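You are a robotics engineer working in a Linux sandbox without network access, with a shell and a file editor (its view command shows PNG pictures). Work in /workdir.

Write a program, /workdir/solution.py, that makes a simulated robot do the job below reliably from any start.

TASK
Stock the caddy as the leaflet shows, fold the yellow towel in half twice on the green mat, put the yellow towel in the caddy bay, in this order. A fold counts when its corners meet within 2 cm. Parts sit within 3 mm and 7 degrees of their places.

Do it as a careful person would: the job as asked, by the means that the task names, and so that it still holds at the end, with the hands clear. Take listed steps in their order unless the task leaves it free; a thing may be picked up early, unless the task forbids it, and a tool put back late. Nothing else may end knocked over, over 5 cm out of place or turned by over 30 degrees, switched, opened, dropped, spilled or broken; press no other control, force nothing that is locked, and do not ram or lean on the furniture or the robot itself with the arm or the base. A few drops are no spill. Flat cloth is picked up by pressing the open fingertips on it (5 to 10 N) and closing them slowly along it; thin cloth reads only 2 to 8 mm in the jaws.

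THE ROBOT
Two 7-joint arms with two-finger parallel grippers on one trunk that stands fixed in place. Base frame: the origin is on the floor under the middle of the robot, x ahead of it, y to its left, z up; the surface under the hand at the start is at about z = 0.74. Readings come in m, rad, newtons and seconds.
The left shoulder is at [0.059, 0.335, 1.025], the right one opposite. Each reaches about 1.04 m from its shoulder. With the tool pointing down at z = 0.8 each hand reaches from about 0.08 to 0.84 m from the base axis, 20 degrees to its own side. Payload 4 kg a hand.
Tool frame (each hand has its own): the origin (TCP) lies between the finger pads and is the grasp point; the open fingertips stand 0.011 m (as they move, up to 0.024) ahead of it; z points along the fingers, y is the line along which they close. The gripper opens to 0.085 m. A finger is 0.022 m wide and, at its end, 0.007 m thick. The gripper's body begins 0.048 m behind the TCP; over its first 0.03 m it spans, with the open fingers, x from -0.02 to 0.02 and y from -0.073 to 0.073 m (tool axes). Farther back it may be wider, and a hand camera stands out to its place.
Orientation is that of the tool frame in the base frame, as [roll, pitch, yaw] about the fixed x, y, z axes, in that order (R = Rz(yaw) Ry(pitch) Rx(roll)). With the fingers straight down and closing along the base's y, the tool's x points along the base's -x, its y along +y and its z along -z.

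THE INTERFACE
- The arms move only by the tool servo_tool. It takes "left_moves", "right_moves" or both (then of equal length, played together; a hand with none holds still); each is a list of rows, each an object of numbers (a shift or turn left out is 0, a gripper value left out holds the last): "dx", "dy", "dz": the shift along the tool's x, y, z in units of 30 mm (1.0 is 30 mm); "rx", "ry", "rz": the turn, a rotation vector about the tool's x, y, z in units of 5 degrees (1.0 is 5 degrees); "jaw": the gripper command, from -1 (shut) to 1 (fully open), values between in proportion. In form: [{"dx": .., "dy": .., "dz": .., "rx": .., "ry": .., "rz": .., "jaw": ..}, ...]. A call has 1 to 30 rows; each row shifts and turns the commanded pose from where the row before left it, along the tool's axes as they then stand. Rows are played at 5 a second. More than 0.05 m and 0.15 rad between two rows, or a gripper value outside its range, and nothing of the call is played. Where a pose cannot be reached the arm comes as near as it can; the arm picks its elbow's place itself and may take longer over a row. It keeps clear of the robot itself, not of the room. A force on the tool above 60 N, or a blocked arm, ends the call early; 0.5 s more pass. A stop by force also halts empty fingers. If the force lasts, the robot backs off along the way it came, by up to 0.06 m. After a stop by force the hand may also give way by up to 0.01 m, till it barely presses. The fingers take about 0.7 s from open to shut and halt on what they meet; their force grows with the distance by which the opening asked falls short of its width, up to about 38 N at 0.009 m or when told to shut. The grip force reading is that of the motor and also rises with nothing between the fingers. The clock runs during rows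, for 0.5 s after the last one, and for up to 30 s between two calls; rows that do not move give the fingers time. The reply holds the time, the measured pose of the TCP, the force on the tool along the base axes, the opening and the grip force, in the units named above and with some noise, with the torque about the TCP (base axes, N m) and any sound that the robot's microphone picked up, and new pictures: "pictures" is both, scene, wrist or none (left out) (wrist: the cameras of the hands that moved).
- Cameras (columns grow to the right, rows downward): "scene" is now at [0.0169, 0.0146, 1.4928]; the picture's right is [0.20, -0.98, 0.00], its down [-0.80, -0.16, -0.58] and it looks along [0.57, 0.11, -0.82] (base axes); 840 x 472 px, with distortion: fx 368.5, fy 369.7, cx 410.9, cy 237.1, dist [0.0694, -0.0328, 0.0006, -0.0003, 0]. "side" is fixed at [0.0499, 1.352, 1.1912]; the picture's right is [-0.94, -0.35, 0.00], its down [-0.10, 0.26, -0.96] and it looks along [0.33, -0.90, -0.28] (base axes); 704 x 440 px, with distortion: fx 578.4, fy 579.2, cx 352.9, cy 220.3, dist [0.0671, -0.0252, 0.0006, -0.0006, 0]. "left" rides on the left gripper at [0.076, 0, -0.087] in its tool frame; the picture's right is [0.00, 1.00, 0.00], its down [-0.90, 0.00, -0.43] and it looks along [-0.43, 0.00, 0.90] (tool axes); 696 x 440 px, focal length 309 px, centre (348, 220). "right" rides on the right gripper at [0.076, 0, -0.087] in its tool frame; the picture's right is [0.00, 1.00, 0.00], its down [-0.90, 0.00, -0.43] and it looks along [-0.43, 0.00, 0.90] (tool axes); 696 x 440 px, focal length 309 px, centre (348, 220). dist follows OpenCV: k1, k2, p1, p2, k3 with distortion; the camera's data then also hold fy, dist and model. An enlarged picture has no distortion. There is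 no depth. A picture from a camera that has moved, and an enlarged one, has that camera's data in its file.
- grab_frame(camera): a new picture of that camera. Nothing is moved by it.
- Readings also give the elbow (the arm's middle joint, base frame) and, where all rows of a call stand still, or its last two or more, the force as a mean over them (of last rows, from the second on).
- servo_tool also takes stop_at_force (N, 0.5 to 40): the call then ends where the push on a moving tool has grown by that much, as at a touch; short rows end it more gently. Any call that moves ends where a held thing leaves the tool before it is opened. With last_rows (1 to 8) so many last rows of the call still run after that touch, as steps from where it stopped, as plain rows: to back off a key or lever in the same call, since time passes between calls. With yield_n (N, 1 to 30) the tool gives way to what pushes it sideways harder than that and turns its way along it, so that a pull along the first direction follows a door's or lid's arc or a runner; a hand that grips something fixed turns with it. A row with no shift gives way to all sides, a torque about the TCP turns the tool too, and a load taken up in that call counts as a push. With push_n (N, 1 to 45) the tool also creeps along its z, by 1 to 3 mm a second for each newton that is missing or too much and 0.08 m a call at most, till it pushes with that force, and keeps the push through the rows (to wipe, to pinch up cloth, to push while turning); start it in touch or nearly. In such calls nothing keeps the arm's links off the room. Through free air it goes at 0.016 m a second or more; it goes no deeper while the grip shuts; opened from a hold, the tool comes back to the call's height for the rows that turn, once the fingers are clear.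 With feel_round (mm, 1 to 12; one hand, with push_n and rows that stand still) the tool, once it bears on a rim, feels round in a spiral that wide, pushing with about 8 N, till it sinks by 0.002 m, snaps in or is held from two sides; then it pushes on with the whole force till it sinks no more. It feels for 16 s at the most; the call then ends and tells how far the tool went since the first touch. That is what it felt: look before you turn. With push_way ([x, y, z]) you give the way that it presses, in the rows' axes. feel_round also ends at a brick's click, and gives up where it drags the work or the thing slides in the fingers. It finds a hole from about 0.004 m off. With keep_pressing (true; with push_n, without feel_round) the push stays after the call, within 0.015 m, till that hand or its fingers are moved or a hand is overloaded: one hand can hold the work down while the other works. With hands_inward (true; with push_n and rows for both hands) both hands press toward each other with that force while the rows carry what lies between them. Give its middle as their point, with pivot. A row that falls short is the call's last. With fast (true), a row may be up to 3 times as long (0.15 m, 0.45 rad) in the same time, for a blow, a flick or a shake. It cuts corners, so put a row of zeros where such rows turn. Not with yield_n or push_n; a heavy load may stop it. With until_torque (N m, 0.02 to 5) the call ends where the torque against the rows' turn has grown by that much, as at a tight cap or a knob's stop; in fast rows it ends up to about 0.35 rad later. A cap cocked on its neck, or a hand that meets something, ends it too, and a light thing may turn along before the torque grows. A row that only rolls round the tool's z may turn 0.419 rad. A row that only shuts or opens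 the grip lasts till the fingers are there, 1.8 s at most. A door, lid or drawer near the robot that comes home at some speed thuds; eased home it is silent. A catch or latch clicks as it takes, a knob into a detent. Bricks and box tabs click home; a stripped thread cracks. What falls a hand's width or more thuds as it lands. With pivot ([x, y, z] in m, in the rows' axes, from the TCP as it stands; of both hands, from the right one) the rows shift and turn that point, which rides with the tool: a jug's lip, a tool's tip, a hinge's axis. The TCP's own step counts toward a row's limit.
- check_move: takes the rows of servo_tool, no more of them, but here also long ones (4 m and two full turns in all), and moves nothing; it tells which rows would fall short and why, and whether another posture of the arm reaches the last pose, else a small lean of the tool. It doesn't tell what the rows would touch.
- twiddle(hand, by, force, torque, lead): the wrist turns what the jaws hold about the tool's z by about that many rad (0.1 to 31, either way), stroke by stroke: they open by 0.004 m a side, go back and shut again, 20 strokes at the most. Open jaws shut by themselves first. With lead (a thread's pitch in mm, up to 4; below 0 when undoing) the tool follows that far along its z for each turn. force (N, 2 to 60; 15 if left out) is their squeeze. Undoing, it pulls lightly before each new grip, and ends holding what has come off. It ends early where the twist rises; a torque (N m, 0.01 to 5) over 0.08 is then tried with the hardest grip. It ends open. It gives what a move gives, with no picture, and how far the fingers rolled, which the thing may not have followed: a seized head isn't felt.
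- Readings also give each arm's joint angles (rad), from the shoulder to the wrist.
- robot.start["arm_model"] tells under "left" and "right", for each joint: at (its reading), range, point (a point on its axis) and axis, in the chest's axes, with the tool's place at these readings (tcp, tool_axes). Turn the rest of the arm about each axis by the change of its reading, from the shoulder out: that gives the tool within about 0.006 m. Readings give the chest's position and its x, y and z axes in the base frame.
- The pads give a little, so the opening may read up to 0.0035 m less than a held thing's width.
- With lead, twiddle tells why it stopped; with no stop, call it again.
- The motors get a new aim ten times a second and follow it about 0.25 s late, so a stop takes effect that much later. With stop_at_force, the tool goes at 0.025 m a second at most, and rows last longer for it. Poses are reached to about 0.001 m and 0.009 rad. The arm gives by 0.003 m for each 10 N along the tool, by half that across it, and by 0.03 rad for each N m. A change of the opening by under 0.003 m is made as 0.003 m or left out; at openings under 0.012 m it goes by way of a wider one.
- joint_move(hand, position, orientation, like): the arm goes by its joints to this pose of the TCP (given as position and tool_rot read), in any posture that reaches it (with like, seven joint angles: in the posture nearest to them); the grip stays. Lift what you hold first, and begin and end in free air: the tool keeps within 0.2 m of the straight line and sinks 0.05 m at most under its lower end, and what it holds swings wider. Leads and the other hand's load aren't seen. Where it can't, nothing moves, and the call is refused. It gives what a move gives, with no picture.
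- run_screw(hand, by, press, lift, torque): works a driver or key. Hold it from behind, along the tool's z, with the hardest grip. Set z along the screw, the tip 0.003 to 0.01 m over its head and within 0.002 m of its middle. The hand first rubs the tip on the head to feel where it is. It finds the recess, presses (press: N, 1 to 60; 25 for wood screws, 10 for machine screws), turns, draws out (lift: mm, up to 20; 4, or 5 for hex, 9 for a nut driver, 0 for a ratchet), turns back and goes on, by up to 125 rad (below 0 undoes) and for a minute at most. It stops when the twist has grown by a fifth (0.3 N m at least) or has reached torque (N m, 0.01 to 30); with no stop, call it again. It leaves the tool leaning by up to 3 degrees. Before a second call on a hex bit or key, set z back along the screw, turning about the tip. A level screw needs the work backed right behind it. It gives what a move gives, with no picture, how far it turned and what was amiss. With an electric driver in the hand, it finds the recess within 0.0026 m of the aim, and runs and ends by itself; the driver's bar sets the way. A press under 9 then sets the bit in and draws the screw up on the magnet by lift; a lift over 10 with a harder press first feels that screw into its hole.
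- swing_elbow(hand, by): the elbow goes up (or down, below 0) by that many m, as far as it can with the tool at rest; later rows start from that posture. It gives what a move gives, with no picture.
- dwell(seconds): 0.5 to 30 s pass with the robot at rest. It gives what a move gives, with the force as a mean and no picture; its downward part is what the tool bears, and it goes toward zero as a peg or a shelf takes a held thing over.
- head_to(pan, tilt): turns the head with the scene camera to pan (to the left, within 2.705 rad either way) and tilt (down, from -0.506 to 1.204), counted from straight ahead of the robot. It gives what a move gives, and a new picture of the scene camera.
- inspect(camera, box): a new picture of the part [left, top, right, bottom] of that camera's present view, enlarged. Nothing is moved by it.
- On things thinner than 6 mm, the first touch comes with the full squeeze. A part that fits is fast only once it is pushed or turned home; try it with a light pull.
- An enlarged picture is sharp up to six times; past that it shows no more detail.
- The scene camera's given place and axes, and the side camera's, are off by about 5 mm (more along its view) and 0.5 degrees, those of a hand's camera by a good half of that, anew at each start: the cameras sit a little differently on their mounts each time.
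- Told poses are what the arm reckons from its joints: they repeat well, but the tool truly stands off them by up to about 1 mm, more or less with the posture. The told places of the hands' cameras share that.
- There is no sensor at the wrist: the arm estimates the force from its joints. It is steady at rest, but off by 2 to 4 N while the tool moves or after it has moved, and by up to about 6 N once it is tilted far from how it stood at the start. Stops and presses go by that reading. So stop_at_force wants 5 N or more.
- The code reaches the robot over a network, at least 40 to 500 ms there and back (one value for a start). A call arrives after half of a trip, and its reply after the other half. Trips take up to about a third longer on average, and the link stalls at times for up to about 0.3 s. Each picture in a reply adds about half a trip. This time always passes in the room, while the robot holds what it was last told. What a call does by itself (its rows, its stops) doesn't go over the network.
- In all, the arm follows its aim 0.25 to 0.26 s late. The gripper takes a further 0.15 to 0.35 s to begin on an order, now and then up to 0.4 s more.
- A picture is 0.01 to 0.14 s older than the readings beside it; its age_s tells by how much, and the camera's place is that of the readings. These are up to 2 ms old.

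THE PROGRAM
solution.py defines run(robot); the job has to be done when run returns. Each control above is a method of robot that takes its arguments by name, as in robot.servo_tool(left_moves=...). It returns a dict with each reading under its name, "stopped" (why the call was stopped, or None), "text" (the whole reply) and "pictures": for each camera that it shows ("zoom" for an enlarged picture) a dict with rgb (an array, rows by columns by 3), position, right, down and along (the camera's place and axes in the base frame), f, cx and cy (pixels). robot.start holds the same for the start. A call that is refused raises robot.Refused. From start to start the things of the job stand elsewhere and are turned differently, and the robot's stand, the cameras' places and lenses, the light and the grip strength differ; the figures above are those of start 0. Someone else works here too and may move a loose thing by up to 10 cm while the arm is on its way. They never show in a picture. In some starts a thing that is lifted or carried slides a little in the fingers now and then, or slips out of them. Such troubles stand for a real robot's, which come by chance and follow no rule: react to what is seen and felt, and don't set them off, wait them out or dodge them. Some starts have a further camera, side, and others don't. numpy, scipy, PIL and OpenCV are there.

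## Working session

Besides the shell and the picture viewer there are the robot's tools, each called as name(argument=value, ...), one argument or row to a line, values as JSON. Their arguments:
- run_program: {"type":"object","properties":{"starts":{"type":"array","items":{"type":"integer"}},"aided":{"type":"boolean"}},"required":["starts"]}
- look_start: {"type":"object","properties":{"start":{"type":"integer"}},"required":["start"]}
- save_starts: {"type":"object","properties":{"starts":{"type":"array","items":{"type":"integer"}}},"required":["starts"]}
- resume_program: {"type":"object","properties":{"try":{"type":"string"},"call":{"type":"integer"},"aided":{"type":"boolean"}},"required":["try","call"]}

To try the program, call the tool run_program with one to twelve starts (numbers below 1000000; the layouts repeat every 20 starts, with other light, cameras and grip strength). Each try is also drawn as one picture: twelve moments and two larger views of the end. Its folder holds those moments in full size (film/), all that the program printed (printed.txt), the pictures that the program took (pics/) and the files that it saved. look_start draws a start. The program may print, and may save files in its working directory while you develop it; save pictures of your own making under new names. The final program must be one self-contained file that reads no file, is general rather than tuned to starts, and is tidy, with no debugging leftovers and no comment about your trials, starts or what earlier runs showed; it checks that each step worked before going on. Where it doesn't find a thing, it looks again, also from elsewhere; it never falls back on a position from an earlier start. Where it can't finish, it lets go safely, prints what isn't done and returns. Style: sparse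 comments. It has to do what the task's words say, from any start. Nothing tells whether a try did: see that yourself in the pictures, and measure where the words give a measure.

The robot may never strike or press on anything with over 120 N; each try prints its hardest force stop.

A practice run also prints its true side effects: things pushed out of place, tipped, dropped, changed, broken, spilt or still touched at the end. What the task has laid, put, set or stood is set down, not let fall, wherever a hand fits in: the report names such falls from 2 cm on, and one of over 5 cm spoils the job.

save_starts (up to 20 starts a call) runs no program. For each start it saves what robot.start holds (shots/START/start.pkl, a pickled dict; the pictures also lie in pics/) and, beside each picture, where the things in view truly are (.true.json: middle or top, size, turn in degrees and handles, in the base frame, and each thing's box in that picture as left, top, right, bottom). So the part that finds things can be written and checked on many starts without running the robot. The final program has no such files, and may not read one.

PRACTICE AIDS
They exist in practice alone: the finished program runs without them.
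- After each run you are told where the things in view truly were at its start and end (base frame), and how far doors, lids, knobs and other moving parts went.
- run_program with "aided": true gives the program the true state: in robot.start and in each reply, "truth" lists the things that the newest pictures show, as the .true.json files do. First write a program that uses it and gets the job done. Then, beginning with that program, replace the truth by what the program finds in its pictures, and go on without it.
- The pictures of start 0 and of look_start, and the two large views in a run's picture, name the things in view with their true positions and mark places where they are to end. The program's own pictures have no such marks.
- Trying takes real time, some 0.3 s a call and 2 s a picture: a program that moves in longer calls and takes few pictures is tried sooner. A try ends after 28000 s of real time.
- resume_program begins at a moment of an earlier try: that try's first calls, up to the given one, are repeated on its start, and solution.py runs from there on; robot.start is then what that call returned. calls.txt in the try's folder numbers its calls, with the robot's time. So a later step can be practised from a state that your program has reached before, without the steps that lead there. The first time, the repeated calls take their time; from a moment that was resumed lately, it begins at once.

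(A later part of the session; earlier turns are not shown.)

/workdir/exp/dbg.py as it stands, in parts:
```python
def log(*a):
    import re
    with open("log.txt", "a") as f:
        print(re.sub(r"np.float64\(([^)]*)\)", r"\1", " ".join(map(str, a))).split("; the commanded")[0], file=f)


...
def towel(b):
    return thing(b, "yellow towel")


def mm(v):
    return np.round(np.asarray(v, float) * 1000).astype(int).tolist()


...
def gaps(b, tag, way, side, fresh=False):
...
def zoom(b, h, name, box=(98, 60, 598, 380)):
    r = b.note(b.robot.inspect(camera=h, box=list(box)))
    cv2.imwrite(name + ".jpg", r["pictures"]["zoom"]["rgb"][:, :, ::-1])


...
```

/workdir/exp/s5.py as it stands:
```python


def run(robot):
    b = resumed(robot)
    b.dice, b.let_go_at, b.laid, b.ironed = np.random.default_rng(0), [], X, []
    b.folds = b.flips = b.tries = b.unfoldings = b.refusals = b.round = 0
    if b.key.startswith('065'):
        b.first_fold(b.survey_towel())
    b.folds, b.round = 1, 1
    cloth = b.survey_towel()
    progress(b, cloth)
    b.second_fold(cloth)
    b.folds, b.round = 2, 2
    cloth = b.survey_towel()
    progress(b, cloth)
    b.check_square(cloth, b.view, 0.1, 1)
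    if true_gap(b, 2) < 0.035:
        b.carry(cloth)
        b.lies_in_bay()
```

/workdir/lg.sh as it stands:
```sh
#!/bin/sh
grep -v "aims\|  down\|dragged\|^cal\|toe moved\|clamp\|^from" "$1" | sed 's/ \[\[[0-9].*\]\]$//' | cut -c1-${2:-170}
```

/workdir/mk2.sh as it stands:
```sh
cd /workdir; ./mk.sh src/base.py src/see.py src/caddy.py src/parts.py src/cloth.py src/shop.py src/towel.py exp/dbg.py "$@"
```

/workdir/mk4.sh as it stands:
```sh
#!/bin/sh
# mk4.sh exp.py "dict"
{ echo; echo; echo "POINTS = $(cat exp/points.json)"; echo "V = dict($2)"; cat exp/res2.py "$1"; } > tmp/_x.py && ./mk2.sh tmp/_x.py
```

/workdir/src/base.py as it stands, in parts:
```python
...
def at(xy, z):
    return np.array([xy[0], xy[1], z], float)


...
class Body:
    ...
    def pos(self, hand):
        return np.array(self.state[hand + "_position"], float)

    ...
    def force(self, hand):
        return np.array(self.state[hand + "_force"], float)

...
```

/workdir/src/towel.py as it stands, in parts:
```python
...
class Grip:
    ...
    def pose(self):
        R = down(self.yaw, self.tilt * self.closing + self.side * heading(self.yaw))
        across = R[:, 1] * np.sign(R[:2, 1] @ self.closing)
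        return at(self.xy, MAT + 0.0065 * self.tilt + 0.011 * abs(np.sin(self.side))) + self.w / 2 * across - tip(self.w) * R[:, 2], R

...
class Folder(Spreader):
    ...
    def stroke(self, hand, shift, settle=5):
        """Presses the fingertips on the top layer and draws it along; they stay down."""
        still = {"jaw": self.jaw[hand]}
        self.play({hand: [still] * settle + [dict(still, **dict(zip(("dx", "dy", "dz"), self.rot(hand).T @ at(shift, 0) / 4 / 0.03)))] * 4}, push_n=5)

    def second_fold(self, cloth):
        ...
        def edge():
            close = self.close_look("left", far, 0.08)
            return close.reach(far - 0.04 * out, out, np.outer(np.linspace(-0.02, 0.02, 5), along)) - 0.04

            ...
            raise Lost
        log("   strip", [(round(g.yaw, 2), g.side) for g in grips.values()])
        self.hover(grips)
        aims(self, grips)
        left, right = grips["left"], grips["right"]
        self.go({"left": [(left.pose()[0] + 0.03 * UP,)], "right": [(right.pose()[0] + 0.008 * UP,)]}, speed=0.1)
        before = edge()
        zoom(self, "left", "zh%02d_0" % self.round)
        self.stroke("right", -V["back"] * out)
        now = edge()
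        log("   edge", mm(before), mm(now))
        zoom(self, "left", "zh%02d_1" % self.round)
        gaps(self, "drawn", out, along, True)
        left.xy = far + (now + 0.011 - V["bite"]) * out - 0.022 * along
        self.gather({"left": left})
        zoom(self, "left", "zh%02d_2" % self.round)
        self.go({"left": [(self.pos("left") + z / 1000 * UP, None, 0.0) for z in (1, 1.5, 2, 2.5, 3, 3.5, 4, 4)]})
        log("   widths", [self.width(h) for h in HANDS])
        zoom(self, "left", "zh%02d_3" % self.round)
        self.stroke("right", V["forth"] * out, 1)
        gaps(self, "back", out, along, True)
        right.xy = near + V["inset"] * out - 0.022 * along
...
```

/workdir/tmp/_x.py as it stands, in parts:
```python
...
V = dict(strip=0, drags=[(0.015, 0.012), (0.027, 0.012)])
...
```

View /workdir/tmp/m.png

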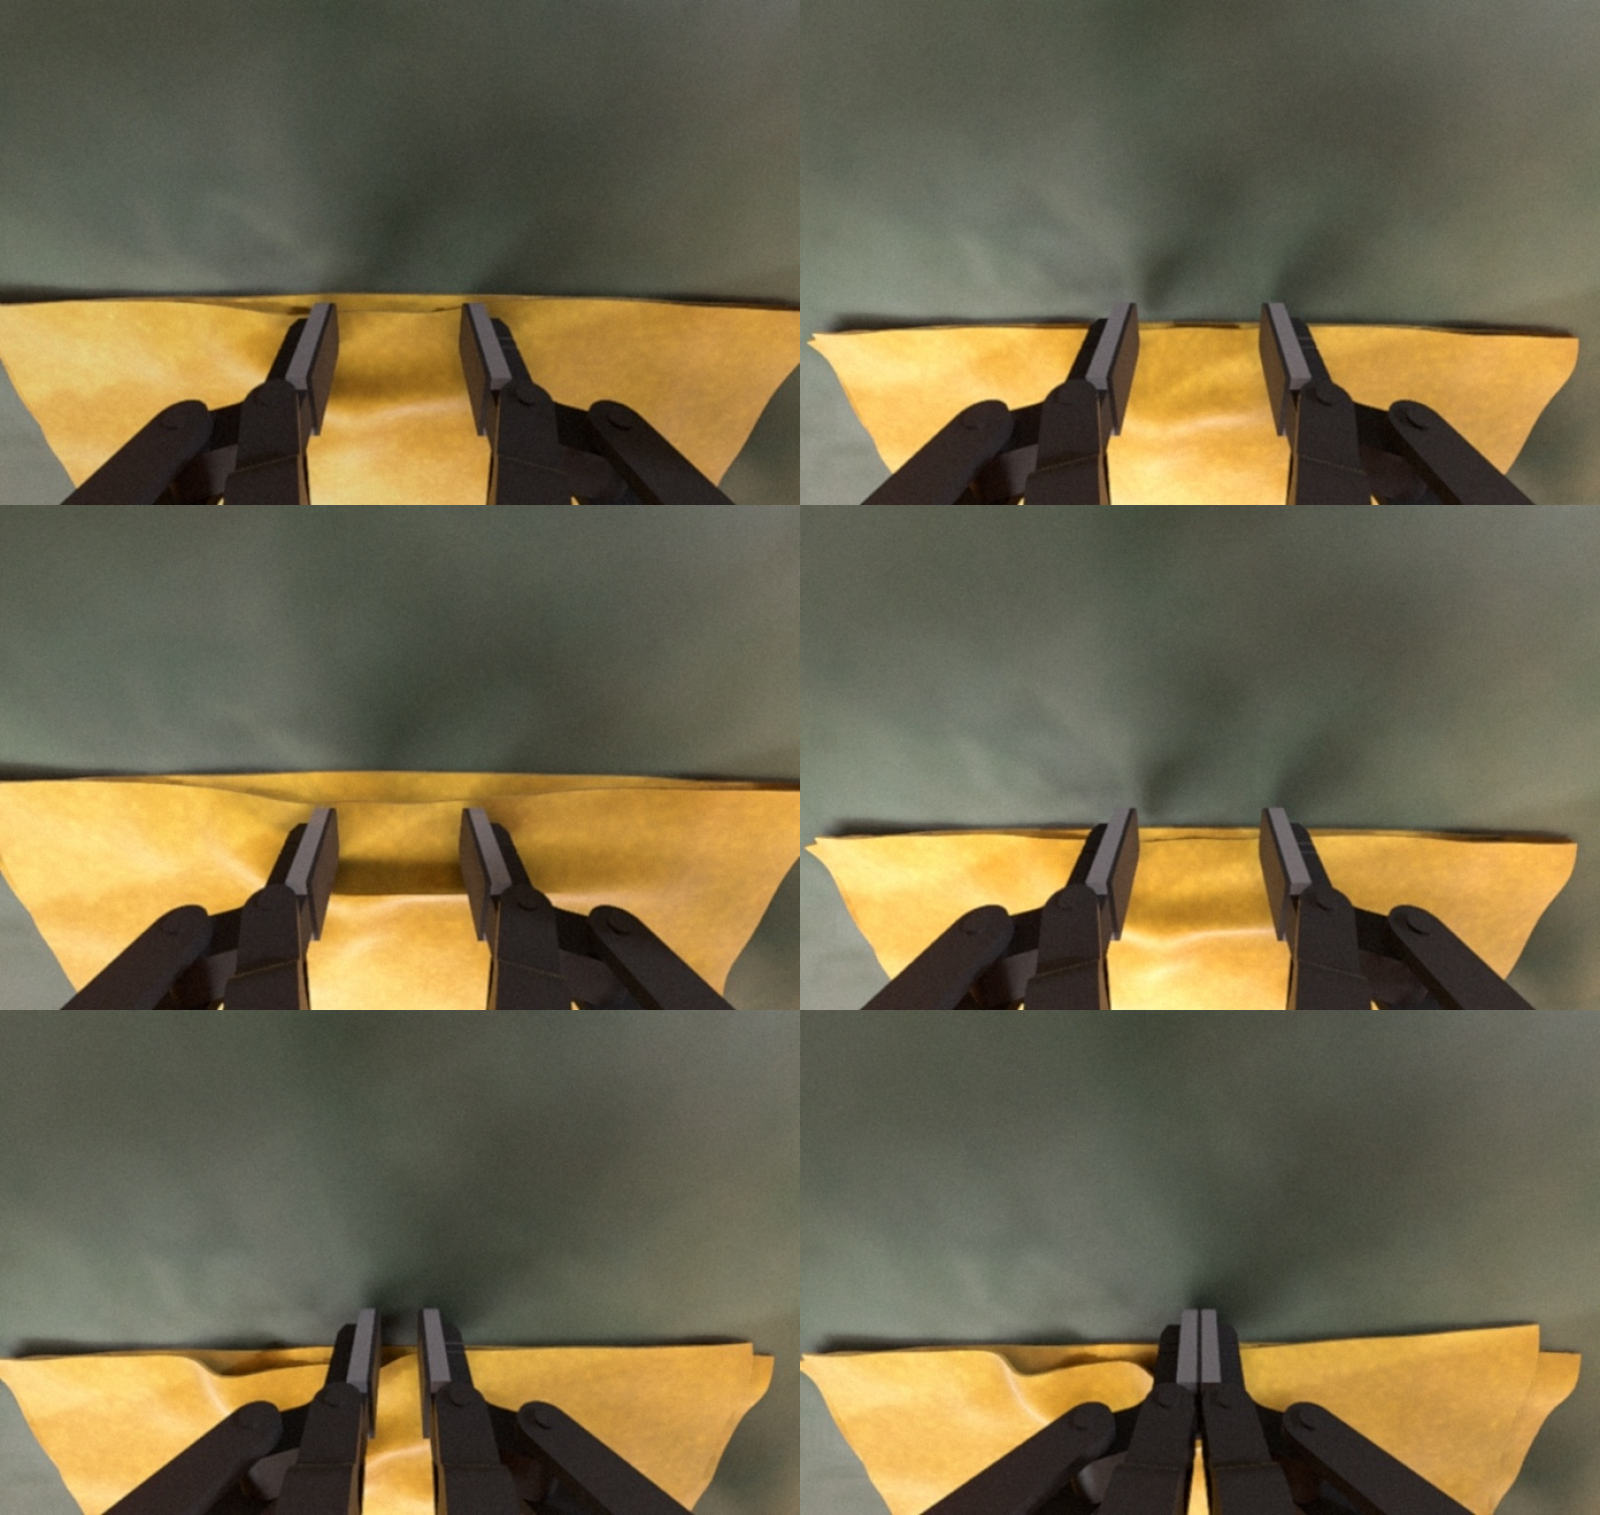

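```bash
cd /workdir && sed -n '/def second_fold/,/def take_square/p' runs/080_start7/solution.py; grep -n "^V = " runs/080_start7/solution.py; ./lg.sh runs/080_start7/log.txt; ls runs/080_start7 runs/079_start* runs/078_start*; for r in 076 077 078 079; do echo $r; ls -d runs/${r}_*; done
```

```text
    def second_fold(self, cloth):
        self.depth = cloth.box()[1] / 2
        (self.fold_by_end if V["mode"] == "A" else self.fold_by_line)(cloth)
        gaps(self, "fold2", X, Y, True)

    def take_corners(self, cloth, way, swing, depth):
        """Pinches both corners of the side that faces this way from the mat beside them, which takes every layer."""
        a, b, _, _ = facing(cloth.quad(), way)
        along, w = unit(b - a), 2 * depth + 0.014
        out, sides = -left_of(along), {"left": along, "right": -along}

        def grip(h, xy):
            inward = -unit(out + sides[h])
            return Grip(xy + (depth - 0.011) * inward - w / 2 * left_of(inward), left_of(inward), w)

        lefts = [g for g in grip("left", b).ways("left", self.posts(), swing, side_cost=10.0) if heading(g.yaw) @ out < 0]
        grips, _ = best_pair(lefts, grip("right", a).ways("right", self.posts(), swing), 0.015 + 1.2 * depth)
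        if not grips:
            log("NO CORNER GRIPS", len(lefts))
            raise Lost
        log("   corners", [(round(g.yaw, 2), g.side) for g in grips.values()])
        self.hover(grips)
        for h, xy in zip(HANDS, (b, a)):
            close = self.close_look(h, xy, 0.08)
            if not close.found or norm(close.corner(xy, out, sides[h]) - xy) > 0.02:
                log("NO CORNER", h)
                raise Lost
            log("   corner moved", mm(close.corner(xy, out, sides[h]) - xy))
            grips[h].xy = grip(h, close.corner(xy, out, sides[h])).xy
        aims(self, grips)
        self.gather(grips, {h: -0.6 * depth * sides[h] for h in HANDS})
        zoom(self, "left", "zg%02d" % self.round)
        self.nip(grips)
        zoom(self, "left", "zh%02d" % self.round)

    def drop_corners(self, depth):
        """Opens where the corners lie, with the hands moving apart as they came together."""
        along = heading(Bar(self).angle)
        self.go({h: [(self.pos(h) + at(s * 0.1 * k * depth * along, 0), None, k * depth / 3) for k in (1, 2, 3, 4, 5, 6)] + [(None,)] * 2 for h, s in zip(HANDS, (1, -1))})
        self.go({h: [(self.pos(h) + 0.04 * UP,)] for h in HANDS}, speed=0.08)
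        self.let_go_at = [self.pos(h)[:2] for h in HANDS]
        self.rise(HANDS)

    def fold_by_end(self, cloth):
        """Hangs the towel from one end, draws half of it out on the mat and brings that end back over the other."""
        depth = V["depth"]
        self.take_corners(cloth, -Y, np.pi / 2, depth)
        bar, drop = Bar(self), 2 * self.depth - 1.41 * depth
        tail = np.array([np.clip(0.5, self.mat[0] - 0.045, self.mat[0] + 0.06), self.mat[1] - 0.105])
        start, low = tail + (V["graze"] - 0.06) * X, drop - self.depth
        bar.go((bar.middle + 0.03 * Y, 0.12), speed=0.1)
        bar.go((np.array([start[0], tail[1]]), drop + 0.04), angle=np.pi / 2, speed=0.12)
        hanging(self)
        snap(self, "hang%02d" % self.round, self.robot.grab_frame(camera="scene"), "scene")
        bar.go((start, drop + 0.012), (tail - 0.06 * X, drop - V["sink"]), (tail - (self.depth + 0.04) * X, low), speed=0.08)
        hanging(self)
        bar.go((tail - 0.12 * X, low - 0.01), (tail - 0.07 * X, 0.085), speed=0.08)
        view = self.look("left")
        seen = self.cloth_in(view, Plan(tail, 0.16, 0.001, MAT + 0.003))
        drawing("tail%02d" % self.round, view, seen)
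        corner = seen.corner(seen.farthest(unit(X + Y)), X, Y)
        log("   tail at", mm(corner), "planned", mm(tail))
        hanging(self)
        end = corner - 0.707 * (depth - 0.011) * (X + Y) - (0.6 * depth + bar.length / 2) * Y
        bar.go((end - 0.02 * X, 0.04), (end, 0.015), (end, 0.007), speed=0.06)
        gaps(self, "laid", X, Y, True)
        self.drop_corners(depth)

    def fold_by_line(self, cloth):
        """A pinch from above would take one layer alone at the open edge, so the left hand ploughs in there from the side."""
        a, b, c, d = facing(cloth.quad(), X)
        across = unit(a + b - c - d)
        back, swing = -left_of(across), wrap(np.pi / 2 - bearing(across))
        lanes = np.outer(np.linspace(-0.008, 0.008, 3), back)

        def toe(cloth, xy):
            return xy + across * (cloth.reach(xy, across, lanes) + 0.007)

        left = Grip(toe(cloth, (a + b) / 2 + V["shift"] * back), -across, V["w"], 0.1)
        right = Grip((c + d) / 2 + 0.013 * across - 0.022 * back, back, 0.044)
        grips, _ = best_pair(left.ways("left", self.posts(), swing, side_cost=10.0), right.ways("right", self.posts(), swing))
        if not grips:
            raise Lost
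        log("   plough", [(round(g.yaw, 2), g.side) for g in grips.values()])
        self.hover(grips)
        close = self.close_look("left", left.xy, 0.08)
        if not close.found or norm(toe(close, left.xy) - left.xy) > 0.015:
            raise Lost
        grips["left"].xy = toe(close, left.xy)
        self.centre_grip("right", grips["right"], 0.013)
        aims(self, grips)
        self.clamp({"left": grips["left"]}, 4)
        self.pinch_line({"right": grips["right"]})
        zoom(self, "left", "zh%02d" % self.round)
        bar, drop = Bar(self), self.depth - 0.017
        end = np.array([np.clip(0.5, self.mat[0] - 0.045, self.mat[0] + 0.06) - 0.14, self.mat[1] - 0.105])
        bar.go((bar.middle, drop + 0.03), speed=0.1)
        hanging(self)
        snap(self, "hang%02d" % self.round, self.robot.grab_frame(camera="scene"), "scene")
        bar.lay(end, -X, drop, V["graze"], 0.011, np.pi / 2, sink=V["sink"])
        gaps(self, "laid", X, Y, True)
        self.let_go({"left": np.zeros(2), "right": -X}, 0.02, 0.02)

    def clamp(self, grips, lift=12):
        """The inner fingertip holds the layers down while the outer one ploughs in under their edge."""
        self.go({h: [g.heeled(g.w, z) for z in (0.035, 0.01)] for h, g in grips.items()}, speed=0.1)
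        paths = {}
        for h, g in grips.items():
            widths = np.linspace(g.w, 0.014, 6)
            paths[h] = [(*g.heeled(g.w, 0.01), g.w)] * 4 + [(*g.heeled(v, 0.01), w) for v, w in zip(widths, [*widths[1:], 0.014])]
        self.go(paths, push_n=5)
        steps = ((0, 0.5), (2, 1), (4, 1.5), (4, 1.5), (4, 2), (4, 2), (4, lift / 2), (4, lift))
        self.go({h: [(self.pos(h) + at(k * g.closing, z) / 1000, None, 0.0) for k, z in steps] for h, g in grips.items()})
        self.check_hold(grips)

    def carry(self, cloth):
        """Holds the folded towel by the edge with its four corners and draws it over the caddy's wall into the bay."""
        depth = V["carry"]
        self.take_corners(cloth, X, -np.pi / 2, depth)
        gaps(self, "clamped", X, Y, True)
        bar = Bar(self)
        stops = [(placed(self.caddy, BAY + (-0.002, y)), height) for y, height in ((0.24, 0.15), (0.17, 0.11), (0.08, 0.085), (0.0, 0.055), (-0.066, 0.012))]
        bar.go((bar.middle - 0.03 * X, 0.15), speed=0.08)
        bar.go(*stops[:3], angle=self.caddy[2], speed=0.08)
        gaps(self, "over", Y, X, True)
        bar.go(*stops[3:], speed=0.07)
        gaps(self, "down", Y, X, True)
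        self.drop_corners(0.7 * depth)

    def look_in_bay(self):
        bay = at(placed(self.caddy, BAY), FLOOR)
        self.park("right")
        self.fly("left", *eye_pose("left", bay, outward("left", bay) + np.pi, 0.3, -0.06), MAX_OPEN)
        self.view = self.look("left")
        return self.cloth_in(self.view, Plan(bay, 0.2, 0.001, MAT + 0.006))

    def lies_in_bay(self):
        for attempt in range(4):
            cloth = self.look_in_bay()
            drawing("it9%d" % attempt, self.view, cloth)
            gaps(self, "in bay", Y, X)
            if not cloth.found or (np.abs(local(self.caddy, cloth.rim) - BAY) > BAY_HALF + 0.004).any():
                return False
            nudges = self.check_square(cloth, self.view, self.slack(), 0.017 if attempt > 1 else 0.011, -Y)
            if True:
                return True
            self.nudge(*nudges[0], 0.008)

    def slack(self):
        return min(0.0015 * max(self.unfoldings - 2, 0), 0.005)

    def next_step(self, cloth):
        """Takes the towel one step further from what it looks like now; True once it lies folded in the bay."""
        if self.folds:
            folds, self.folds = self.folds, 0
            nudges = self.check_half(cloth, self.slack()) if folds == 1 else self.check_square(cloth, self.view, self.slack(), 0.014 if self.tries < 2 else 0.017)
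            self.tries += 1
            if nudges is None or self.tries > 5:
                self.unfoldings += 1
                return self.flatten(cloth, folds)
            self.folds = folds
            for xy, shift in nudges:
                self.nudge(xy, shift, 0.002 + 0.002 * folds)
            if nudges:
                return False
            if folds == 2:
                self.carry(cloth)
                self.folds = 0
                return self.lies_in_bay()
            self.second_fold(cloth)
            self.folds, self.tries = 2, 0
            return False
        (short, stray), share = cloth.flaws(), cloth.area / AREA
        ease = min(0.0005 * max(self.flips - 4, 0), 0.003)
        if not (share > 0.985 - 3 * ease and short.max() < 0.0095 + ease and stray < 0.013 + ease):
            return False if share > 0.92 and self.smooth(cloth) else self.flatten(cloth, False)
        try:
            self.first_fold(cloth)
        except Lost:
            self.refusals += 1
            if self.refusals % 2 or any(map(self.holds_cloth, HANDS)):
                raise
            return self.flatten(self.survey_towel(), False)
        self.folds, self.flips, self.tries = 1, 0, 0

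    def fold(self):
        self.dice, self.let_go_at, self.laid, self.ironed = np.random.default_rng(0), [], X, []
        self.folds = self.flips = self.tries = self.unfoldings = self.refusals = 0
        for self.round in range(ROUNDS):
            cloth = self.survey_towel()
            if not cloth.found:
                raise Unfinished("the towel was not found")
            if progress(self, cloth):
                return
            try:
                if self.next_step(cloth):
                    return
            except Lost:
                self.recover()
        raise Unfinished("the towel is not folded")


def log(*a):
    import re
    with open("log.txt", "a") as f:
        print(re.sub(r"np.float64\(([^)]*)\)", r"\1", " ".join(map(str, a))).split("; the commanded")[0], file=f)


def thing(b, name):
    for t in b.state.get("truth", []):
        if t["name"] == name:
            return t


def towel(b):
    return thing(b, "yellow towel")


def mm(v):
    return np.round(np.asarray(v, float) * 1000).astype(int).tolist()


def show(b, tag="", hands=HANDS):
    s = b.state
    log(tag, "t", s["clock"], (s.get("stopped") or "")[:70])
    for h in hands:
        y, l = yaw_lean(b.rot(h))
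        log("   ", h, mm(s[h + "_position"]), "yaw %.0f lean %.0f" % (np.degrees(y), np.degrees(norm(l))), "F", s[h + "_force"], "w", s[h + "_gripper_width"], "g", s[h + "_grasp_force"])
    t = towel(b)
    if t:
        log("    towel", mm(t["own_corners"]), t["lies_open"], t["top_z"])


def snap(b, name, reply, cam):
    cv2.imwrite(name + ".jpg", reply["pictures"][cam]["rgb"][:, :, ::-1])


STARTS = {0: [0.508, 0.193, 1.005], 1: [0.45, 0.095, 1.029], 2: [0.453, 0.084, 1.061], 3: [0.452, 0.084, 1.046], 4: [0.527, 0.132, 0.983], 5: [0.376, 0.025, 1.019], 6: [0.446, 0.108, 1.071], 7: [0.416, 0.197, 1.076], 8: [0.447, 0.108, 1.051], 9: [0.376, 0.011, 0.992], 10: [0.437, 0.143, 1.067], 11: [0.449, 0.097, 1.047], 12: [0.454, 0.074, 1.091], 13: [0.52, 0.159, 1.017], 14: [0.455, 0.068, 1.055], 15: [0.451, 0.093, 1.083], 16: [0.514, 0.176, 1.03], 17: [0.505, 0.2, 1.036], 18: [0.375, 0.033, 1.035], 19: [0.449, 0.097, 1.035]}


def which(robot):
    return min(STARTS, key=lambda k: norm(np.subtract(STARTS[k], robot.start["left_position"])))


def drawing(name, v, c, marks=()):
    im = v.sample(c.plan.points)[:, :, ::-1].copy()
    for p in marks:
        cv2.circle(im, tuple(map(int, c.plan.cell(p))), 5, (255, 0, 0), 2)
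    im = im[::-1, ::-1].copy()
    n = c.plan.n - 1
    for i, q in c.tips():
        p = (n - c.plan.cell(c.rim[i])).astype(int)
        cv2.circle(im, tuple(map(int, p)), 3, (0, 0, 255), 1)
        cv2.putText(im, '%d' % (q * 100), (int(p[0]) + 4, int(p[1])), 0, 0.45, (255, 255, 255), 1)
    im = im[50:-50, 50:-50].copy()
    cv2.putText(im, '%.2f' % (c.area / .09), (320, 16), 0, 0.6, (255, 255, 255), 2)
    cv2.imwrite(name + ".jpg", im)


_note = Body.note


def note(self, reply):
    for line in reply.get("text", "").split("\n"):
        if not line.startswith(("clock", "left_", "right_", "chest", "head", "left joints", "right joints", "taken")) and "times; it has" not in line and "stops so far" not in line and line:
            log("      >", reply.get("clock"), line[:260])
    return _note(self, reply)


Body.note = note


def report(b):
    ts = b.state.get("truth", [])
    c = thing(b, "tractor caddy")
    if c:
        pose = np.r_[c["centre"][:2], np.radians(c["yaw"] + 90)]
        for t in ts:
            if "foot_top_z" in t and t is not c:
                d = local(pose, np.array(t["centre"][:2])) - HOLES[:, :2]
                i = np.argmin(np.linalg.norm(d, axis=1))
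                log("TRUE", t["name"][:12], i, mm(d[i]), t["foot_top_z"][0], t["tilt"], t["yaw"] if "spark" in t["name"] else "")


ROUNDS = 40


def nearest_corner(b, p):
    t = towel(b)
    if not t:
        return None
    d = np.array(t["own_corners"])[:, :len(p)] - p
    i = int(np.argmin(np.linalg.norm(d, axis=1)))
    return i, mm(d[i])


def hanging(b):
    b.note(b.robot.grab_frame(camera="scene"))
    t = towel(b)
    if t:
        log("   hanging", mm(np.array(t["own_corners"]) - [0, 0, MAT]))


def aims(b, grips):
    t = towel(b)
    if t:
        c = np.array(t["own_corners"])[:, :2]
        log("   aims", {h: [(mm((p - g.xy - g.w / 2 * g.closing) @ g.closing), mm((p - g.xy) @ left_of(g.closing))) for p in c] for h, g in grips.items()}, [(round(g.yaw, 2), g.side) for g in grips.values()])


def gaps(b, tag, way, side, fresh=False):
    if fresh:
        b.note(b.robot.grab_frame(camera="scene"))
    t = towel(b)
    if not t:
        return log("   gaps", tag, "no truth")
    c = np.array(t["own_corners"])
    d = np.linalg.norm(c[:, None] - c, axis=-1)
    q = np.c_[c[:, :2] @ way, c[:, :2] @ side, c[:, 2] - MAT]
    if d.max() < 0.1:
        o = np.argsort(q[:, 2])
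        log("   gaps", tag, "max", mm(d.max()), [(int(i), mm(q[i] - q[o[0]] * [1, 1, 0])) for i in o])
    else:
        pairs = min((((0, 1), (2, 3)), ((0, 3), (1, 2))), key=lambda p: d[p[0]] + d[p[1]])
        pairs = [sorted(p, key=lambda i: q[i, 2]) for p in sorted(pairs, key=lambda p: -q[p[0], 1])]
        log("   gaps", tag, [((int(i), int(j)), mm(q[j] - q[i])) for i, j in pairs])


def zoom(b, h, name, box=(98, 60, 598, 380)):
    r = b.note(b.robot.inspect(camera=h, box=list(box)))
    cv2.imwrite(name + ".jpg", r["pictures"]["zoom"]["rgb"][:, :, ::-1])


def corner_zoom(b, cloth, name=None, way=(1, 1)):
    import pickle
    px = b.view.project(at(cloth.farthest(unit(way)) - 0.025 * np.array(way), MAT + 0.005))
    x, y = int(np.clip(px[0], 60, 630)), int(np.clip(px[1], 40, 400))
    r = b.note(b.robot.inspect(camera="left", box=[x - 58, y - 37, x + 58, y + 37]))
    v = View(r["pictures"]["zoom"]).corrected(b.mount["left"])
    name = name or "cz%02d" % b.round
    pickle.dump((r["pictures"]["zoom"], b.mount["left"], towel(b) and towel(b)["own_corners"]), open(name + ".pkl", "wb"))
    cv2.imwrite(name + ".jpg", v.rgb[:, :, ::-1])


def true_gap(b, folds):
    c = np.array(towel(b)["own_corners"])[:, :2]
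    d = np.linalg.norm(c[:, None] - c, axis=-1)
    return d.max() if folds == 2 else min(max(d[0, 1], d[2, 3]), max(d[0, 3], d[1, 2]))


def state(b, tag, cloth=None):
    """Per true corner: where it is, how far it is drawn in from the outline's ideal corner, and its height."""
    cloth = cloth or b.survey_towel()
    t = towel(b)
    quad, (short, stray) = cloth.quad(), cloth.flaws()
    out = []
    for k in np.argsort([wrap(bearing(q - cloth.centre)) for q in quad]):
        q = quad[k]
        name = "nf"[int(q[0] > cloth.centre[0])] + "rl"[int(q[1] > cloth.centre[1])]
        if t:
            c = np.array(t["own_corners"])
            i = np.argmin(np.linalg.norm(c[:, :2] - q, axis=1))
            out.append("%s%d r%d z%d s%d" % (name, i, mm(norm(c[i, :2] - q)), mm(c[i, 2] - MAT), mm(min(short[k], 1))))
    log("  *", tag, "%.2f" % (cloth.area / AREA), mm(cloth.box()), "stray", mm(stray), " | ".join(out))
    return cloth


def corner_pics(b, tag, cloth):
    ims = []
    for q in sorted(cloth.quad(), key=lambda q: wrap(bearing(q - cloth.centre))):
        px = b.view.project(at(q + 0.02 * unit(cloth.centre - q), MAT))
        x, y = int(np.clip(px[0], 60, 630)), int(np.clip(px[1], 40, 400))
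        ims.append(cv2.resize(b.robot.inspect(camera="left", box=[x - 58, y - 37, x + 58, y + 37])["pictures"]["zoom"]["rgb"][:, :, ::-1], (420, 268), interpolation=cv2.INTER_AREA))
    cv2.imwrite(tag + ".jpg", np.hstack(ims))


LIMIT = 520


def progress(b, cloth):
    short, stray = cloth.flaws()
    t = towel(b) or {"lies_open": None, "own_corners": [0]}
    log("===", b.round, b.state["clock"], "folds", b.folds, "area %.2f" % (cloth.area / AREA), "box", mm(cloth.box()), "short", mm(np.minimum(short, 1)), "stray", mm(stray), t["lies_open"], mm(t["own_corners"]))
    drawing("it%02d" % b.round, b.view, cloth)
    if cloth.area > 0.9 * AREA:
        state(b, "", cloth)
    if b.folds:
        gaps(b, "now", Y, X)
    return b.round and b.state["clock"] > LIMIT + 80 * b.folds


def layer_picture(b, view, whole, top):
    a = view.sample(whole.plan.points)[:, :, ::-1].copy()
    for c, colour in ((whole, (0, 0, 255)), (top, (255, 0, 0))):
        if c and c.found:
            for p in c.rim:
                cv2.circle(a, tuple(map(int, whole.plan.cell(p))), 1, colour, -1)
    b.shots = getattr(b, "shots", 0) + 1
    cv2.imwrite("ly%02d_%02d.jpg" % (b.round, b.shots), a[::-1, ::-1])


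POINTS = {"065_start5:69": [145.1, [[[0.00065, 0.00082, -0.00441, -0.00102, 0.00061, 0.00021], [0.00024, 0.00306, 0.00093, -0.00098, 0.00025, 9e-05]], [0.4752, -0.2095, 0.0008], [0.5032, 0.1345]]], "065_start7:74": [160.2, [[[0.00047, -0.00307, 0.00279, 0.00025, -4e-05, -7e-05], [-0.00021, 0.00065, 0.00094, 0.0, -0.0003, -0.0001]], [0.4749, -0.0097, -0.0009], [0.5029, 0.3423]]], "065_start10:129": [273.6, [[[-0.00029, -0.003, 0.0023, 0.00103, -0.00015, -5e-05], [0.00169, 0.00067, -0.00491, -0.00036, 0.00038, 2e-05]], [0.4252, -0.0608, -0.0002], [0.4532, 0.2912]]], "065_start11:101": [218.6, [[[-0.00097, 0.00025, 0.00123, -0.00062, -0.00102, -0.00037], [0.00035, -0.00079, 0.00406, 0.00019, 0.00114, 0.00046]], [0.4745, -0.1092, -0.0], [0.5025, 0.2348]]], "065_start4:144": [304.2, [[[0.00247, 0.00109, -0.00205, -0.00046, 0.00084, 0.00021], [0.00137, 0.00043, 0.00933, -3e-05, 0.00121, 0.00043]], [0.525, -0.0586, -0.0017], [0.557, 0.2934]]], "065_start9:207": [435.9, [[[-0.0032, -0.0003, 0.00069, -1e-05, -0.00062, -9e-05], [0.0005, -0.00081, 0.00072, 0.00076, 8e-05, -1e-05]], [0.4755, -0.2102, 0.0006], [0.5035, 0.1378]]], "065_start2:163": [339.3, [[[0.0012, -0.00062, -0.00152, 8e-05, 0.00109, 0.00037], [0.00182, 0.00039, 0.00498, 0.0, 0.00111, 0.00035]], [0.5754, -0.1094, -0.0015], [0.6114, 0.2226]]], "065_start8:213": [486.4, [[[-0.0017, 0.0002, -0.00774, -0.00039, -0.00108, -0.00032], [0.0002, -0.00263, 0.00087, 0.0013, 0.00034, 0.00014]], [0.5249, -0.0601, -0.0044], [0.5569, 0.2879]]], "065_start4:226": [478.8, [[[0.00247, 0.00109, -0.00205, -0.00046, 0.00084, 0.00021], [0.00137, 0.00043, 0.00933, -3e-05, 0.00121, 0.00043]], [0.525, -0.0586, -0.0017], [0.557, 0.2934]]], "065_start0:74": [174.2, [[[0.0038, -0.00108, 0.00332, 0.00175, 0.00149, 0.00042], [0.0, -0.00041, 0.00248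, 0.00059, 0.0004, 0.00021]], [0.5747, -0.0098, -0.001], [0.6067, 0.3342]]], "065_start8:138": [312.4, [[[-0.0017, 0.0002, -0.00774, -0.00039, -0.00108, -0.00032], [0.0002, -0.00263, 0.00087, 0.0013, 0.00034, 0.00014]], [0.5249, -0.0601, -0.0044], [0.5569, 0.2879]]]}
V = dict(shift=.009,w=.04,graze=.15,sink=.04,strip=0,depth=.018,carry=.022,mode="A")


def resumed(robot):
    b = Folder(robot)
    key = min(POINTS, key=lambda k: abs(POINTS[k][0] - robot.start["clock"]))
    m, c, mat = POINTS[key][1]
    b.key = key
    b.mount, b.caddy, b.mat = {h: np.array(x) for h, x in zip(HANDS, m)}, np.array(c), np.array(mat)
    log("cal", m, c, mat)
    log("from", key)
    b.stocked = list(range(8))
    b.dice, b.let_go_at, b.round, b.laid, b.ironed, b.flips = np.random.default_rng(0), [], 0, X, [], 0
    for h in HANDS:
        if b.width(h) < 0.012:
            b.jaw[h] = -1.0
    return b


def status(b, folds):
    cloth = b.survey_towel()
    short, stray = cloth.flaws()
    t = towel(b)
    log("===", b.round, b.state["clock"], "folds", folds, "area %.2f" % (cloth.area / AREA), "box", mm(cloth.box()), "short", mm(np.minimum(short, 1)), "stray", mm(stray), t["lies_open"], mm(t["own_corners"]))
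    drawing("it%02d" % b.round, b.view, cloth)
    b.round += 1
    return cloth


def bay_picture(b):
    bay = at(placed(b.caddy, BAY), FLOOR)
    b.park("right")
    b.fly("left", *eye_pose("left", bay, outward("left", bay) + np.pi, 0.2, 0.0), MAX_OPEN)
    cv2.imwrite("it99.jpg", b.look("left").sample(Plan(bay, 0.19, 0.001, 0.75).points)[::-1, ::-1, ::-1])
    gaps(b, "end", X, Y)


def run(robot):
    b = resumed(robot)
    global LIMIT
    LIMIT = robot.start["clock"] + 10
    b.fold()
1868:V = dict(shift=.009,w=.04,graze=.15,sink=.04,strip=0,depth=.018,carry=.022,mode="A")
=== 0 161.2 folds 0 area 1.01 box [296, 338] short [1, 6, 2, 8] stray 12 0.96
  *  1.01 [296, 338] stray 12 nr2 r12 z13 s2 | fr1 r10 z1 s8 | fl0 r5 z1 s1 | nl3 r3 z3 s6
   centre left moved [-1, 0] edge 324
   centre right moved [-12, 1] edge 330
   pinched line [0.0021, 0.0023]
   gaps fold1 [((3, 0), [3, -3, 1]), ((2, 1), [-1, -1, 1])]
=== 1 195.0 folds 1 area 0.53 box [173, 306] short [1, 1, 8, 5] stray 6 0.5
   gaps now [((3, 0), [-3, 3, 1]), ((2, 1), [-1, -1, 1])]
   half top [-1, -1] tip [-10, -2] tips 4
   half top [-1, -3] tip [-6, -4] tips 6
   corners [(-3.97, 0.0), (3.89, -0.2)]
   corner moved [-8, 1]
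   corner moved [-7, 1]
   pinched [0.0016, 0.0021]
   hanging
   hanging
   tail at [473, 315] planned [500, 237]
   hanging
   gaps laid max 24 [(3, [0, 0, 1]), (0, [-15, 5, 3]), (2, [-10, -16, 9]), (1, [-10, -16, 13])]
   gaps fold2 max 26 [(3, [0, 0, 1]), (0, [-14, 5, 2]), (2, [2, -15, 4]), (1, [2, -6, 10])]
=== 2 236.2 folds 2 area 0.28 box [159, 171] short [10, 8, 3, 5] stray 7 0.26
   gaps now max 26 [(3, [0, 0, 1]), (0, [5, -14, 2]), (2, [-15, 2, 4]), (1, [-6, 2, 10])]
   square [159, 171] depth 4
   square top [2, -15] tips 8 all 15 tip [-10, -4]
   nudge [-3, 13]
=== 3 248.4 folds 2 area 0.29 box [159, 173] short [11, 6, 3, 4] stray 8 0.27
   gaps now max 20 [(1, [0, 0, 1]), (3, [-9, 4, 1]), (0, [-5, -12, 2]), (2, [-14, 6, 3])]
   square [159, 173] depth 4
   square top [-6, -1] tips 17 all 19 tip [-11, -4]
   pinched [0.0023, 0.0021]
      > 270.4 stopped in row 1 (left hand): the force on the tool changed by as much as was asked
   taut 144
=== 4 291.0 folds 0 area 0.53 box [232, 298] short [8, 4, 1, 5] stray 40 0.5
runs/078_start0:
calls.txt
film
film.png
hang09.jpg
it00.jpg
it01.jpg
it02.jpg
it03.jpg
it04.jpg
it05.jpg
it06.jpg
it07.jpg
it08.jpg
it09.jpg
it10.jpg
it90.jpg
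it91.jpg
log.txt
ly09_01.jpg
ly09_02.jpg
ly10_03.jpg
ly10_04.jpg
ly10_05.jpg
pics
printed.txt
solution.py
zc10.jpg
zg09.jpg
zh09.jpg

runs/078_start1:
calls.txt
film
film.png
hang06.jpg
it00.jpg
it01.jpg
it02.jpg
it03.jpg
it04.jpg
it05.jpg
it06.jpg
it07.jpg
it08.jpg
it09.jpg
it10.jpg
it11.jpg
it12.jpg
it13.jpg
log.txt
ly06_01.jpg
ly06_02.jpg
ly07_03.jpg
ly07_04.jpg
ly12_05.jpg
ly12_06.jpg
ly12_07.jpg
pics
printed.txt
solution.py
zg06.jpg
zh06.jpg

runs/078_start10:
calls.txt
film
film.png
it00.jpg
it01.jpg
it02.jpg
it03.jpg
it04.jpg
it05.jpg
it06.jpg
it07.jpg
it08.jpg
it09.jpg
it10.jpg
it11.jpg
it12.jpg
it13.jpg
it14.jpg
it15.jpg
it16.jpg
it17.jpg
it18.jpg
log.txt
ly06_01.jpg
ly06_02.jpg
ly06_03.jpg
ly06_04.jpg
pics
printed.txt
solution.py

runs/078_start11:
calls.txt
film
film.png
hang12.jpg
it00.jpg
it01.jpg
it02.jpg
it03.jpg
it04.jpg
it05.jpg
it06.jpg
it07.jpg
it08.jpg
it09.jpg
it10.jpg
it11.jpg
it12.jpg
it13.jpg
it14.jpg
it15.jpg
it16.jpg
log.txt
ly11_01.jpg
ly11_02.jpg
ly12_03.jpg
ly12_04.jpg
ly13_05.jpg
ly13_06.jpg
pics
printed.txt
solution.py
zg12.jpg
zh12.jpg

runs/078_start2:
calls.txt
film
film.png
hang12.jpg
it00.jpg
it01.jpg
it02.jpg
it03.jpg
it04.jpg
it05.jpg
it06.jpg
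it07.jpg
it08.jpg
it09.jpg
it10.jpg
it11.jpg
it12.jpg
it13.jpg
it90.jpg
log.txt
ly12_01.jpg
ly12_02.jpg
ly13_03.jpg
ly13_04.jpg
pics
printed.txt
solution.py
zc13.jpg
zg12.jpg
zh12.jpg

runs/078_start3:
calls.txt
film
film.png
hang06.jpg
it00.jpg
it01.jpg
it02.jpg
it03.jpg
it04.jpg
it05.jpg
it06.jpg
it07.jpg
it08.jpg
it09.jpg
it10.jpg
it11.jpg
it12.jpg
it13.jpg
it14.jpg
log.txt
ly06_01.jpg
ly06_02.jpg
ly07_03.jpg
pics
printed.txt
solution.py
zg06.jpg
zh06.jpg

runs/078_start4:
calls.txt
film
film.png
hang09.jpg
it00.jpg
it01.jpg
it02.jpg
it03.jpg
it04.jpg
it05.jpg
it06.jpg
it07.jpg
it08.jpg
it09.jpg
it10.jpg
it11.jpg
it12.jpg
it13.jpg
it14.jpg
it15.jpg
log.txt
ly09_01.jpg
ly09_02.jpg
ly10_03.jpg
ly10_04.jpg
pics
printed.txt
solution.py
zg09.jpg
zh09.jpg

runs/078_start5:
calls.txt
film
film.png
hang08.jpg
it00.jpg
it01.jpg
it02.jpg
it03.jpg
it04.jpg
it05.jpg
it06.jpg
it07.jpg
it08.jpg
it09.jpg
it10.jpg
it11.jpg
it12.jpg
it13.jpg
it14.jpg
it15.jpg
log.txt
ly08_01.jpg
ly08_02.jpg
ly09_03.jpg
ly10_04.jpg
ly10_05.jpg
ly10_06.jpg
pics
printed.txt
solution.py
zg08.jpg
zh08.jpg

runs/078_start6:
calls.txt
film
film.png
hang07.jpg
it00.jpg
it01.jpg
it02.jpg
it03.jpg
it04.jpg
it05.jpg
it06.jpg
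it07.jpg
it08.jpg
it90.jpg
log.txt
ly07_01.jpg
ly07_02.jpg
ly08_03.jpg
ly08_04.jpg
pics
printed.txt
solution.py
zc08.jpg
zg07.jpg
zh07.jpg

runs/078_start7:
calls.txt
film
film.png
hang08.jpg
it00.jpg
it01.jpg
it02.jpg
it03.jpg
it04.jpg
it05.jpg
it06.jpg
it07.jpg
it08.jpg
it09.jpg
it10.jpg
it11.jpg
it12.jpg
it13.jpg
it14.jpg
it15.jpg
it16.jpg
it17.jpg
it18.jpg
it19.jpg
it20.jpg
it21.jpg
it22.jpg
it23.jpg
log.txt
ly08_01.jpg
ly08_02.jpg
ly09_03.jpg
ly10_04.jpg
ly10_05.jpg
ly10_06.jpg
pics
printed.txt
solution.py
zg08.jpg
zh08.jpg

runs/078_start8:
calls.txt
film
film.png
hang11.jpg
it00.jpg
it01.jpg
it02.jpg
it03.jpg
it04.jpg
it05.jpg
it06.jpg
it07.jpg
it08.jpg
it09.jpg
it10.jpg
it11.jpg
it12.jpg
it13.jpg
it90.jpg
log.txt
ly11_01.jpg
ly11_02.jpg
ly12_03.jpg
ly13_04.jpg
ly13_05.jpg
pics
printed.txt
solution.py
zc13.jpg
zg11.jpg
zh11.jpg

runs/078_start9:
calls.txt
film
film.png
hang05.jpg
hang11.jpg
it00.jpg
it01.jpg
it02.jpg
it03.jpg
it04.jpg
it05.jpg
it06.jpg
it07.jpg
it08.jpg
it09.jpg
it10.jpg
it11.jpg
it12.jpg
it13.jpg
log.txt
ly05_01.jpg
ly05_02.jpg
ly06_03.jpg
ly06_04.jpg
ly11_05.jpg
ly11_06.jpg
ly12_07.jpg
ly12_08.jpg
ly12_09.jpg
pics
printed.txt
solution.py
zg05.jpg
zg11.jpg
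zh05.jpg
zh11.jpg

runs/079_start7:
calls.txt
film
film.png
hang01.jpg
it00.jpg
it01.jpg
it02.jpg
it03.jpg
log.txt
ly01_01.jpg
ly01_02.jpg
ly02_03.jpg
ly02_04.jpg
pics
printed.txt
solution.py
zh01.jpg

runs/080_start7:
calls.txt
film
film.png
hang01.jpg
it00.jpg
it01.jpg
it02.jpg
it03.jpg
it04.jpg
log.txt
ly01_01.jpg
ly01_02.jpg
ly02_03.jpg
ly03_04.jpg
ly03_05.jpg
ly03_06.jpg
pics
printed.txt
solution.py
tail01.jpg
zg01.jpg
zh01.jpg
076
runs/076_start10
runs/076_start11
runs/076_start12
runs/076_start13
runs/076_start14
runs/076_start15
runs/076_start16
runs/076_start17
runs/076_start18
runs/076_start19
runs/076_start8
runs/076_start9
077
runs/077_start7
078
runs/078_start0
runs/078_start1
runs/078_start10
runs/078_start11
runs/078_start2
runs/078_start3
runs/078_start4
runs/078_start5
runs/078_start6
runs/078_start7
runs/078_start8
runs/078_start9
079
runs/079_start7
```

```bash
cd /workdir && ./lg.sh runs/082_start*/log.txt; ./lg.sh runs/083_start*/log.txt; grep -n "^V = " runs/08[123]_start*/solution.py; sed -n '/def second_fold/,/def take_square/p' src/towel_v083.py.bak
```

```text
   centre left moved [-1, 0] edge 324
   centre right moved [-12, 1] edge 330
   pinched line [0.0021, 0.0023]
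   gaps fold1 [((0, 3), [-5, 3, 0]), ((2, 1), [-1, -3, 1])]
=== 1 196.4 folds 1 area 0.53 box [172, 307] short [7, 0, 1, 7] stray 5 0.51
   gaps now [((2, 1), [-3, 0, 1]), ((0, 3), [0, -6, 0])]
   plough [(-4.18, 0.0), (3.67, -0.3)]
   rest [(2.7, 1.6, 4.9)]
   pinched [0.0023]
   rest [(1.7, 1.4, 5.1)]
   pinched [0.0023]
   rest [(2.4, 1.7, 6.4)]
   pinched [0.0023]
   pinched line [0.0048]
LOST False [0.0357, 0.0021] [([528, 371, 933], [-1, -2, 1], array([-0.7,  1.4, -0.1]), (2.10347114779108, array([-0.07151946, -0.13185206])), (2.1019498521994553, array([
left_position: [0.5283, 0.3709, 0.933]
left_tool_rot: [3.018, -0.075, -1.035]
left_force: [-0.7, 1.4, -0.1]
left_wrist_torque: [-0.13, -0.13, 0.06]
left_gripper_width: 0.0357
left_grasp_f
   centre left moved [-1, 0] edge 324
   centre right moved [-12, 1] edge 330
   pinched line [0.0021, 0.0028]
   gaps fold1 [((3, 0), [4, -1, 1]), ((2, 1), [-2, -1, 1])]
=== 1 203.1 folds 1 area 0.53 box [174, 305] short [8, 1, 1, 7] stray 8 0.5
   gaps now [((2, 1), [-2, -1, 1]), ((3, 0), [1, 4, 1])]
   plough [(-4.18, 0.0), (3.67, -0.3)]
   rest [(2.9, 1.7, 6.9)]
   pinched [0.0037]
   pinched line [0.0023]
   widths [0.0037, 0.0023]
   hanging
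   gaps laid max 89 [(3, [0, 0, 2]), (0, [2, 2, 4]), (1, [-83, 30, 5]), (2, [-79, 27, 14])]
   gaps fold2 max 93 [(3, [0, 0, 3]), (0, [6, 1, 4]), (1, [-82, 31, 5]), (2, [-79, 30, 12])]
=== 2 249.7 folds 2 area 0.30 box [190, 193] short [2, 5, 2, 31] stray 22 0.29
   gaps now max 93 [(3, [0, 0, 3]), (0, [6, 1, 4]), (1, [-82, 31, 5]), (2, [-79, 30, 12])]
   square [190, 193] depth 19
   square top [-1, -1] tips 2 all 3 tip [-5, 4]
runs/081_start0/solution.py:1833:V = dict(strip=0, w=0.032, short=0.014, sweep=0.03, slant=0, dip=0.0034)
runs/081_start1/solution.py:1833:V = dict(strip=0, w=0.032, short=0.014, sweep=0.03, slant=0, dip=0.0034)
runs/081_start10/solution.py:1833:V = dict(strip=0, w=0.032, short=0.014, sweep=0.03, slant=0, dip=0.0034)
runs/081_start11/solution.py:1833:V = dict(strip=0, w=0.032, short=0.014, sweep=0.03, slant=0, dip=0.0034)
runs/081_start2/solution.py:1833:V = dict(strip=0, w=0.032, short=0.014, sweep=0.03, slant=0, dip=0.0034)
runs/081_start3/solution.py:1833:V = dict(strip=0, w=0.032, short=0.014, sweep=0.03, slant=0, dip=0.0034)
runs/081_start4/solution.py:1833:V = dict(strip=0, w=0.032, short=0.014, sweep=0.03, slant=0, dip=0.0034)
runs/081_start5/solution.py:1833:V = dict(strip=0, w=0.032, short=0.014, sweep=0.03, slant=0, dip=0.0034)
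runs/081_start6/solution.py:1833:V = dict(strip=0, w=0.032, short=0.014, sweep=0.03, slant=0, dip=0.0034)
runs/081_start7/solution.py:1833:V = dict(strip=0, w=0.032, short=0.014, sweep=0.03, slant=0, dip=0.0034)
runs/081_start8/solution.py:1833:V = dict(strip=0, w=0.032, short=0.014, sweep=0.03, slant=0, dip=0.0034)
runs/081_start9/solution.py:1833:V = dict(strip=0, w=0.032, short=0.014, sweep=0.03, slant=0, dip=0.0034)
runs/082_start7/solution.py:1849:V = dict(strip=0, w=0.048, shift=0.008, graze=0.1, sink=0.03, sweep=0.012, dip=0.0036)
runs/083_start7/solution.py:1841:V = dict(strip=0, w=0.048, shift=0.008, graze=0.1, sink=0.03, sweep=0.012, dip=0.0036)sed: can't read src/towel_v083.py.bak: No such file or directory
```

```bash
cd /workdir && python3 - <<'EOF'
s = open('src/towel.py').read()
s = s.replace('''        self.stroke("right", -V["back"] * out)
        now = edge()
        log("   edge", mm(before), mm(now))
        zoom(self, "left", "zh%02d_1" % self.round)
        gaps(self, "drawn", out, along, True)
''', '''        for k in range(2):
            self.stroke("right", -V["back"] / 2 * out, 5 - 4 * k)
            now = edge()
            log("   edge", mm(before), mm(now), mm((self.pos("right") - right.pose()[0]) @ at(out, 0)), mm(self.pos("right")[2] - right.pose()[0][2]), self.force("right"))
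            zoom(self, "left", "zh%02d_1%d" % (self.round, k))
        zoom(self, "right", "zh%02d_1r" % self.round, (0, 0, 696, 440))
        gaps(self, "drawn", out, along, True)
''').replace("* 4}, push_n=5)", "* 4}, push_n=7)")
open('src/towel.py', 'w').write(s)
EOF
./mk4.sh exp/s5.py 'strip=0, lean=0.04, hold=0.06, back=0.026, forth=0.022, bite=0.006, inset=0.016, graze=0.12, sink=0.035, sweep=0.02'
```

```text
(no output)
```

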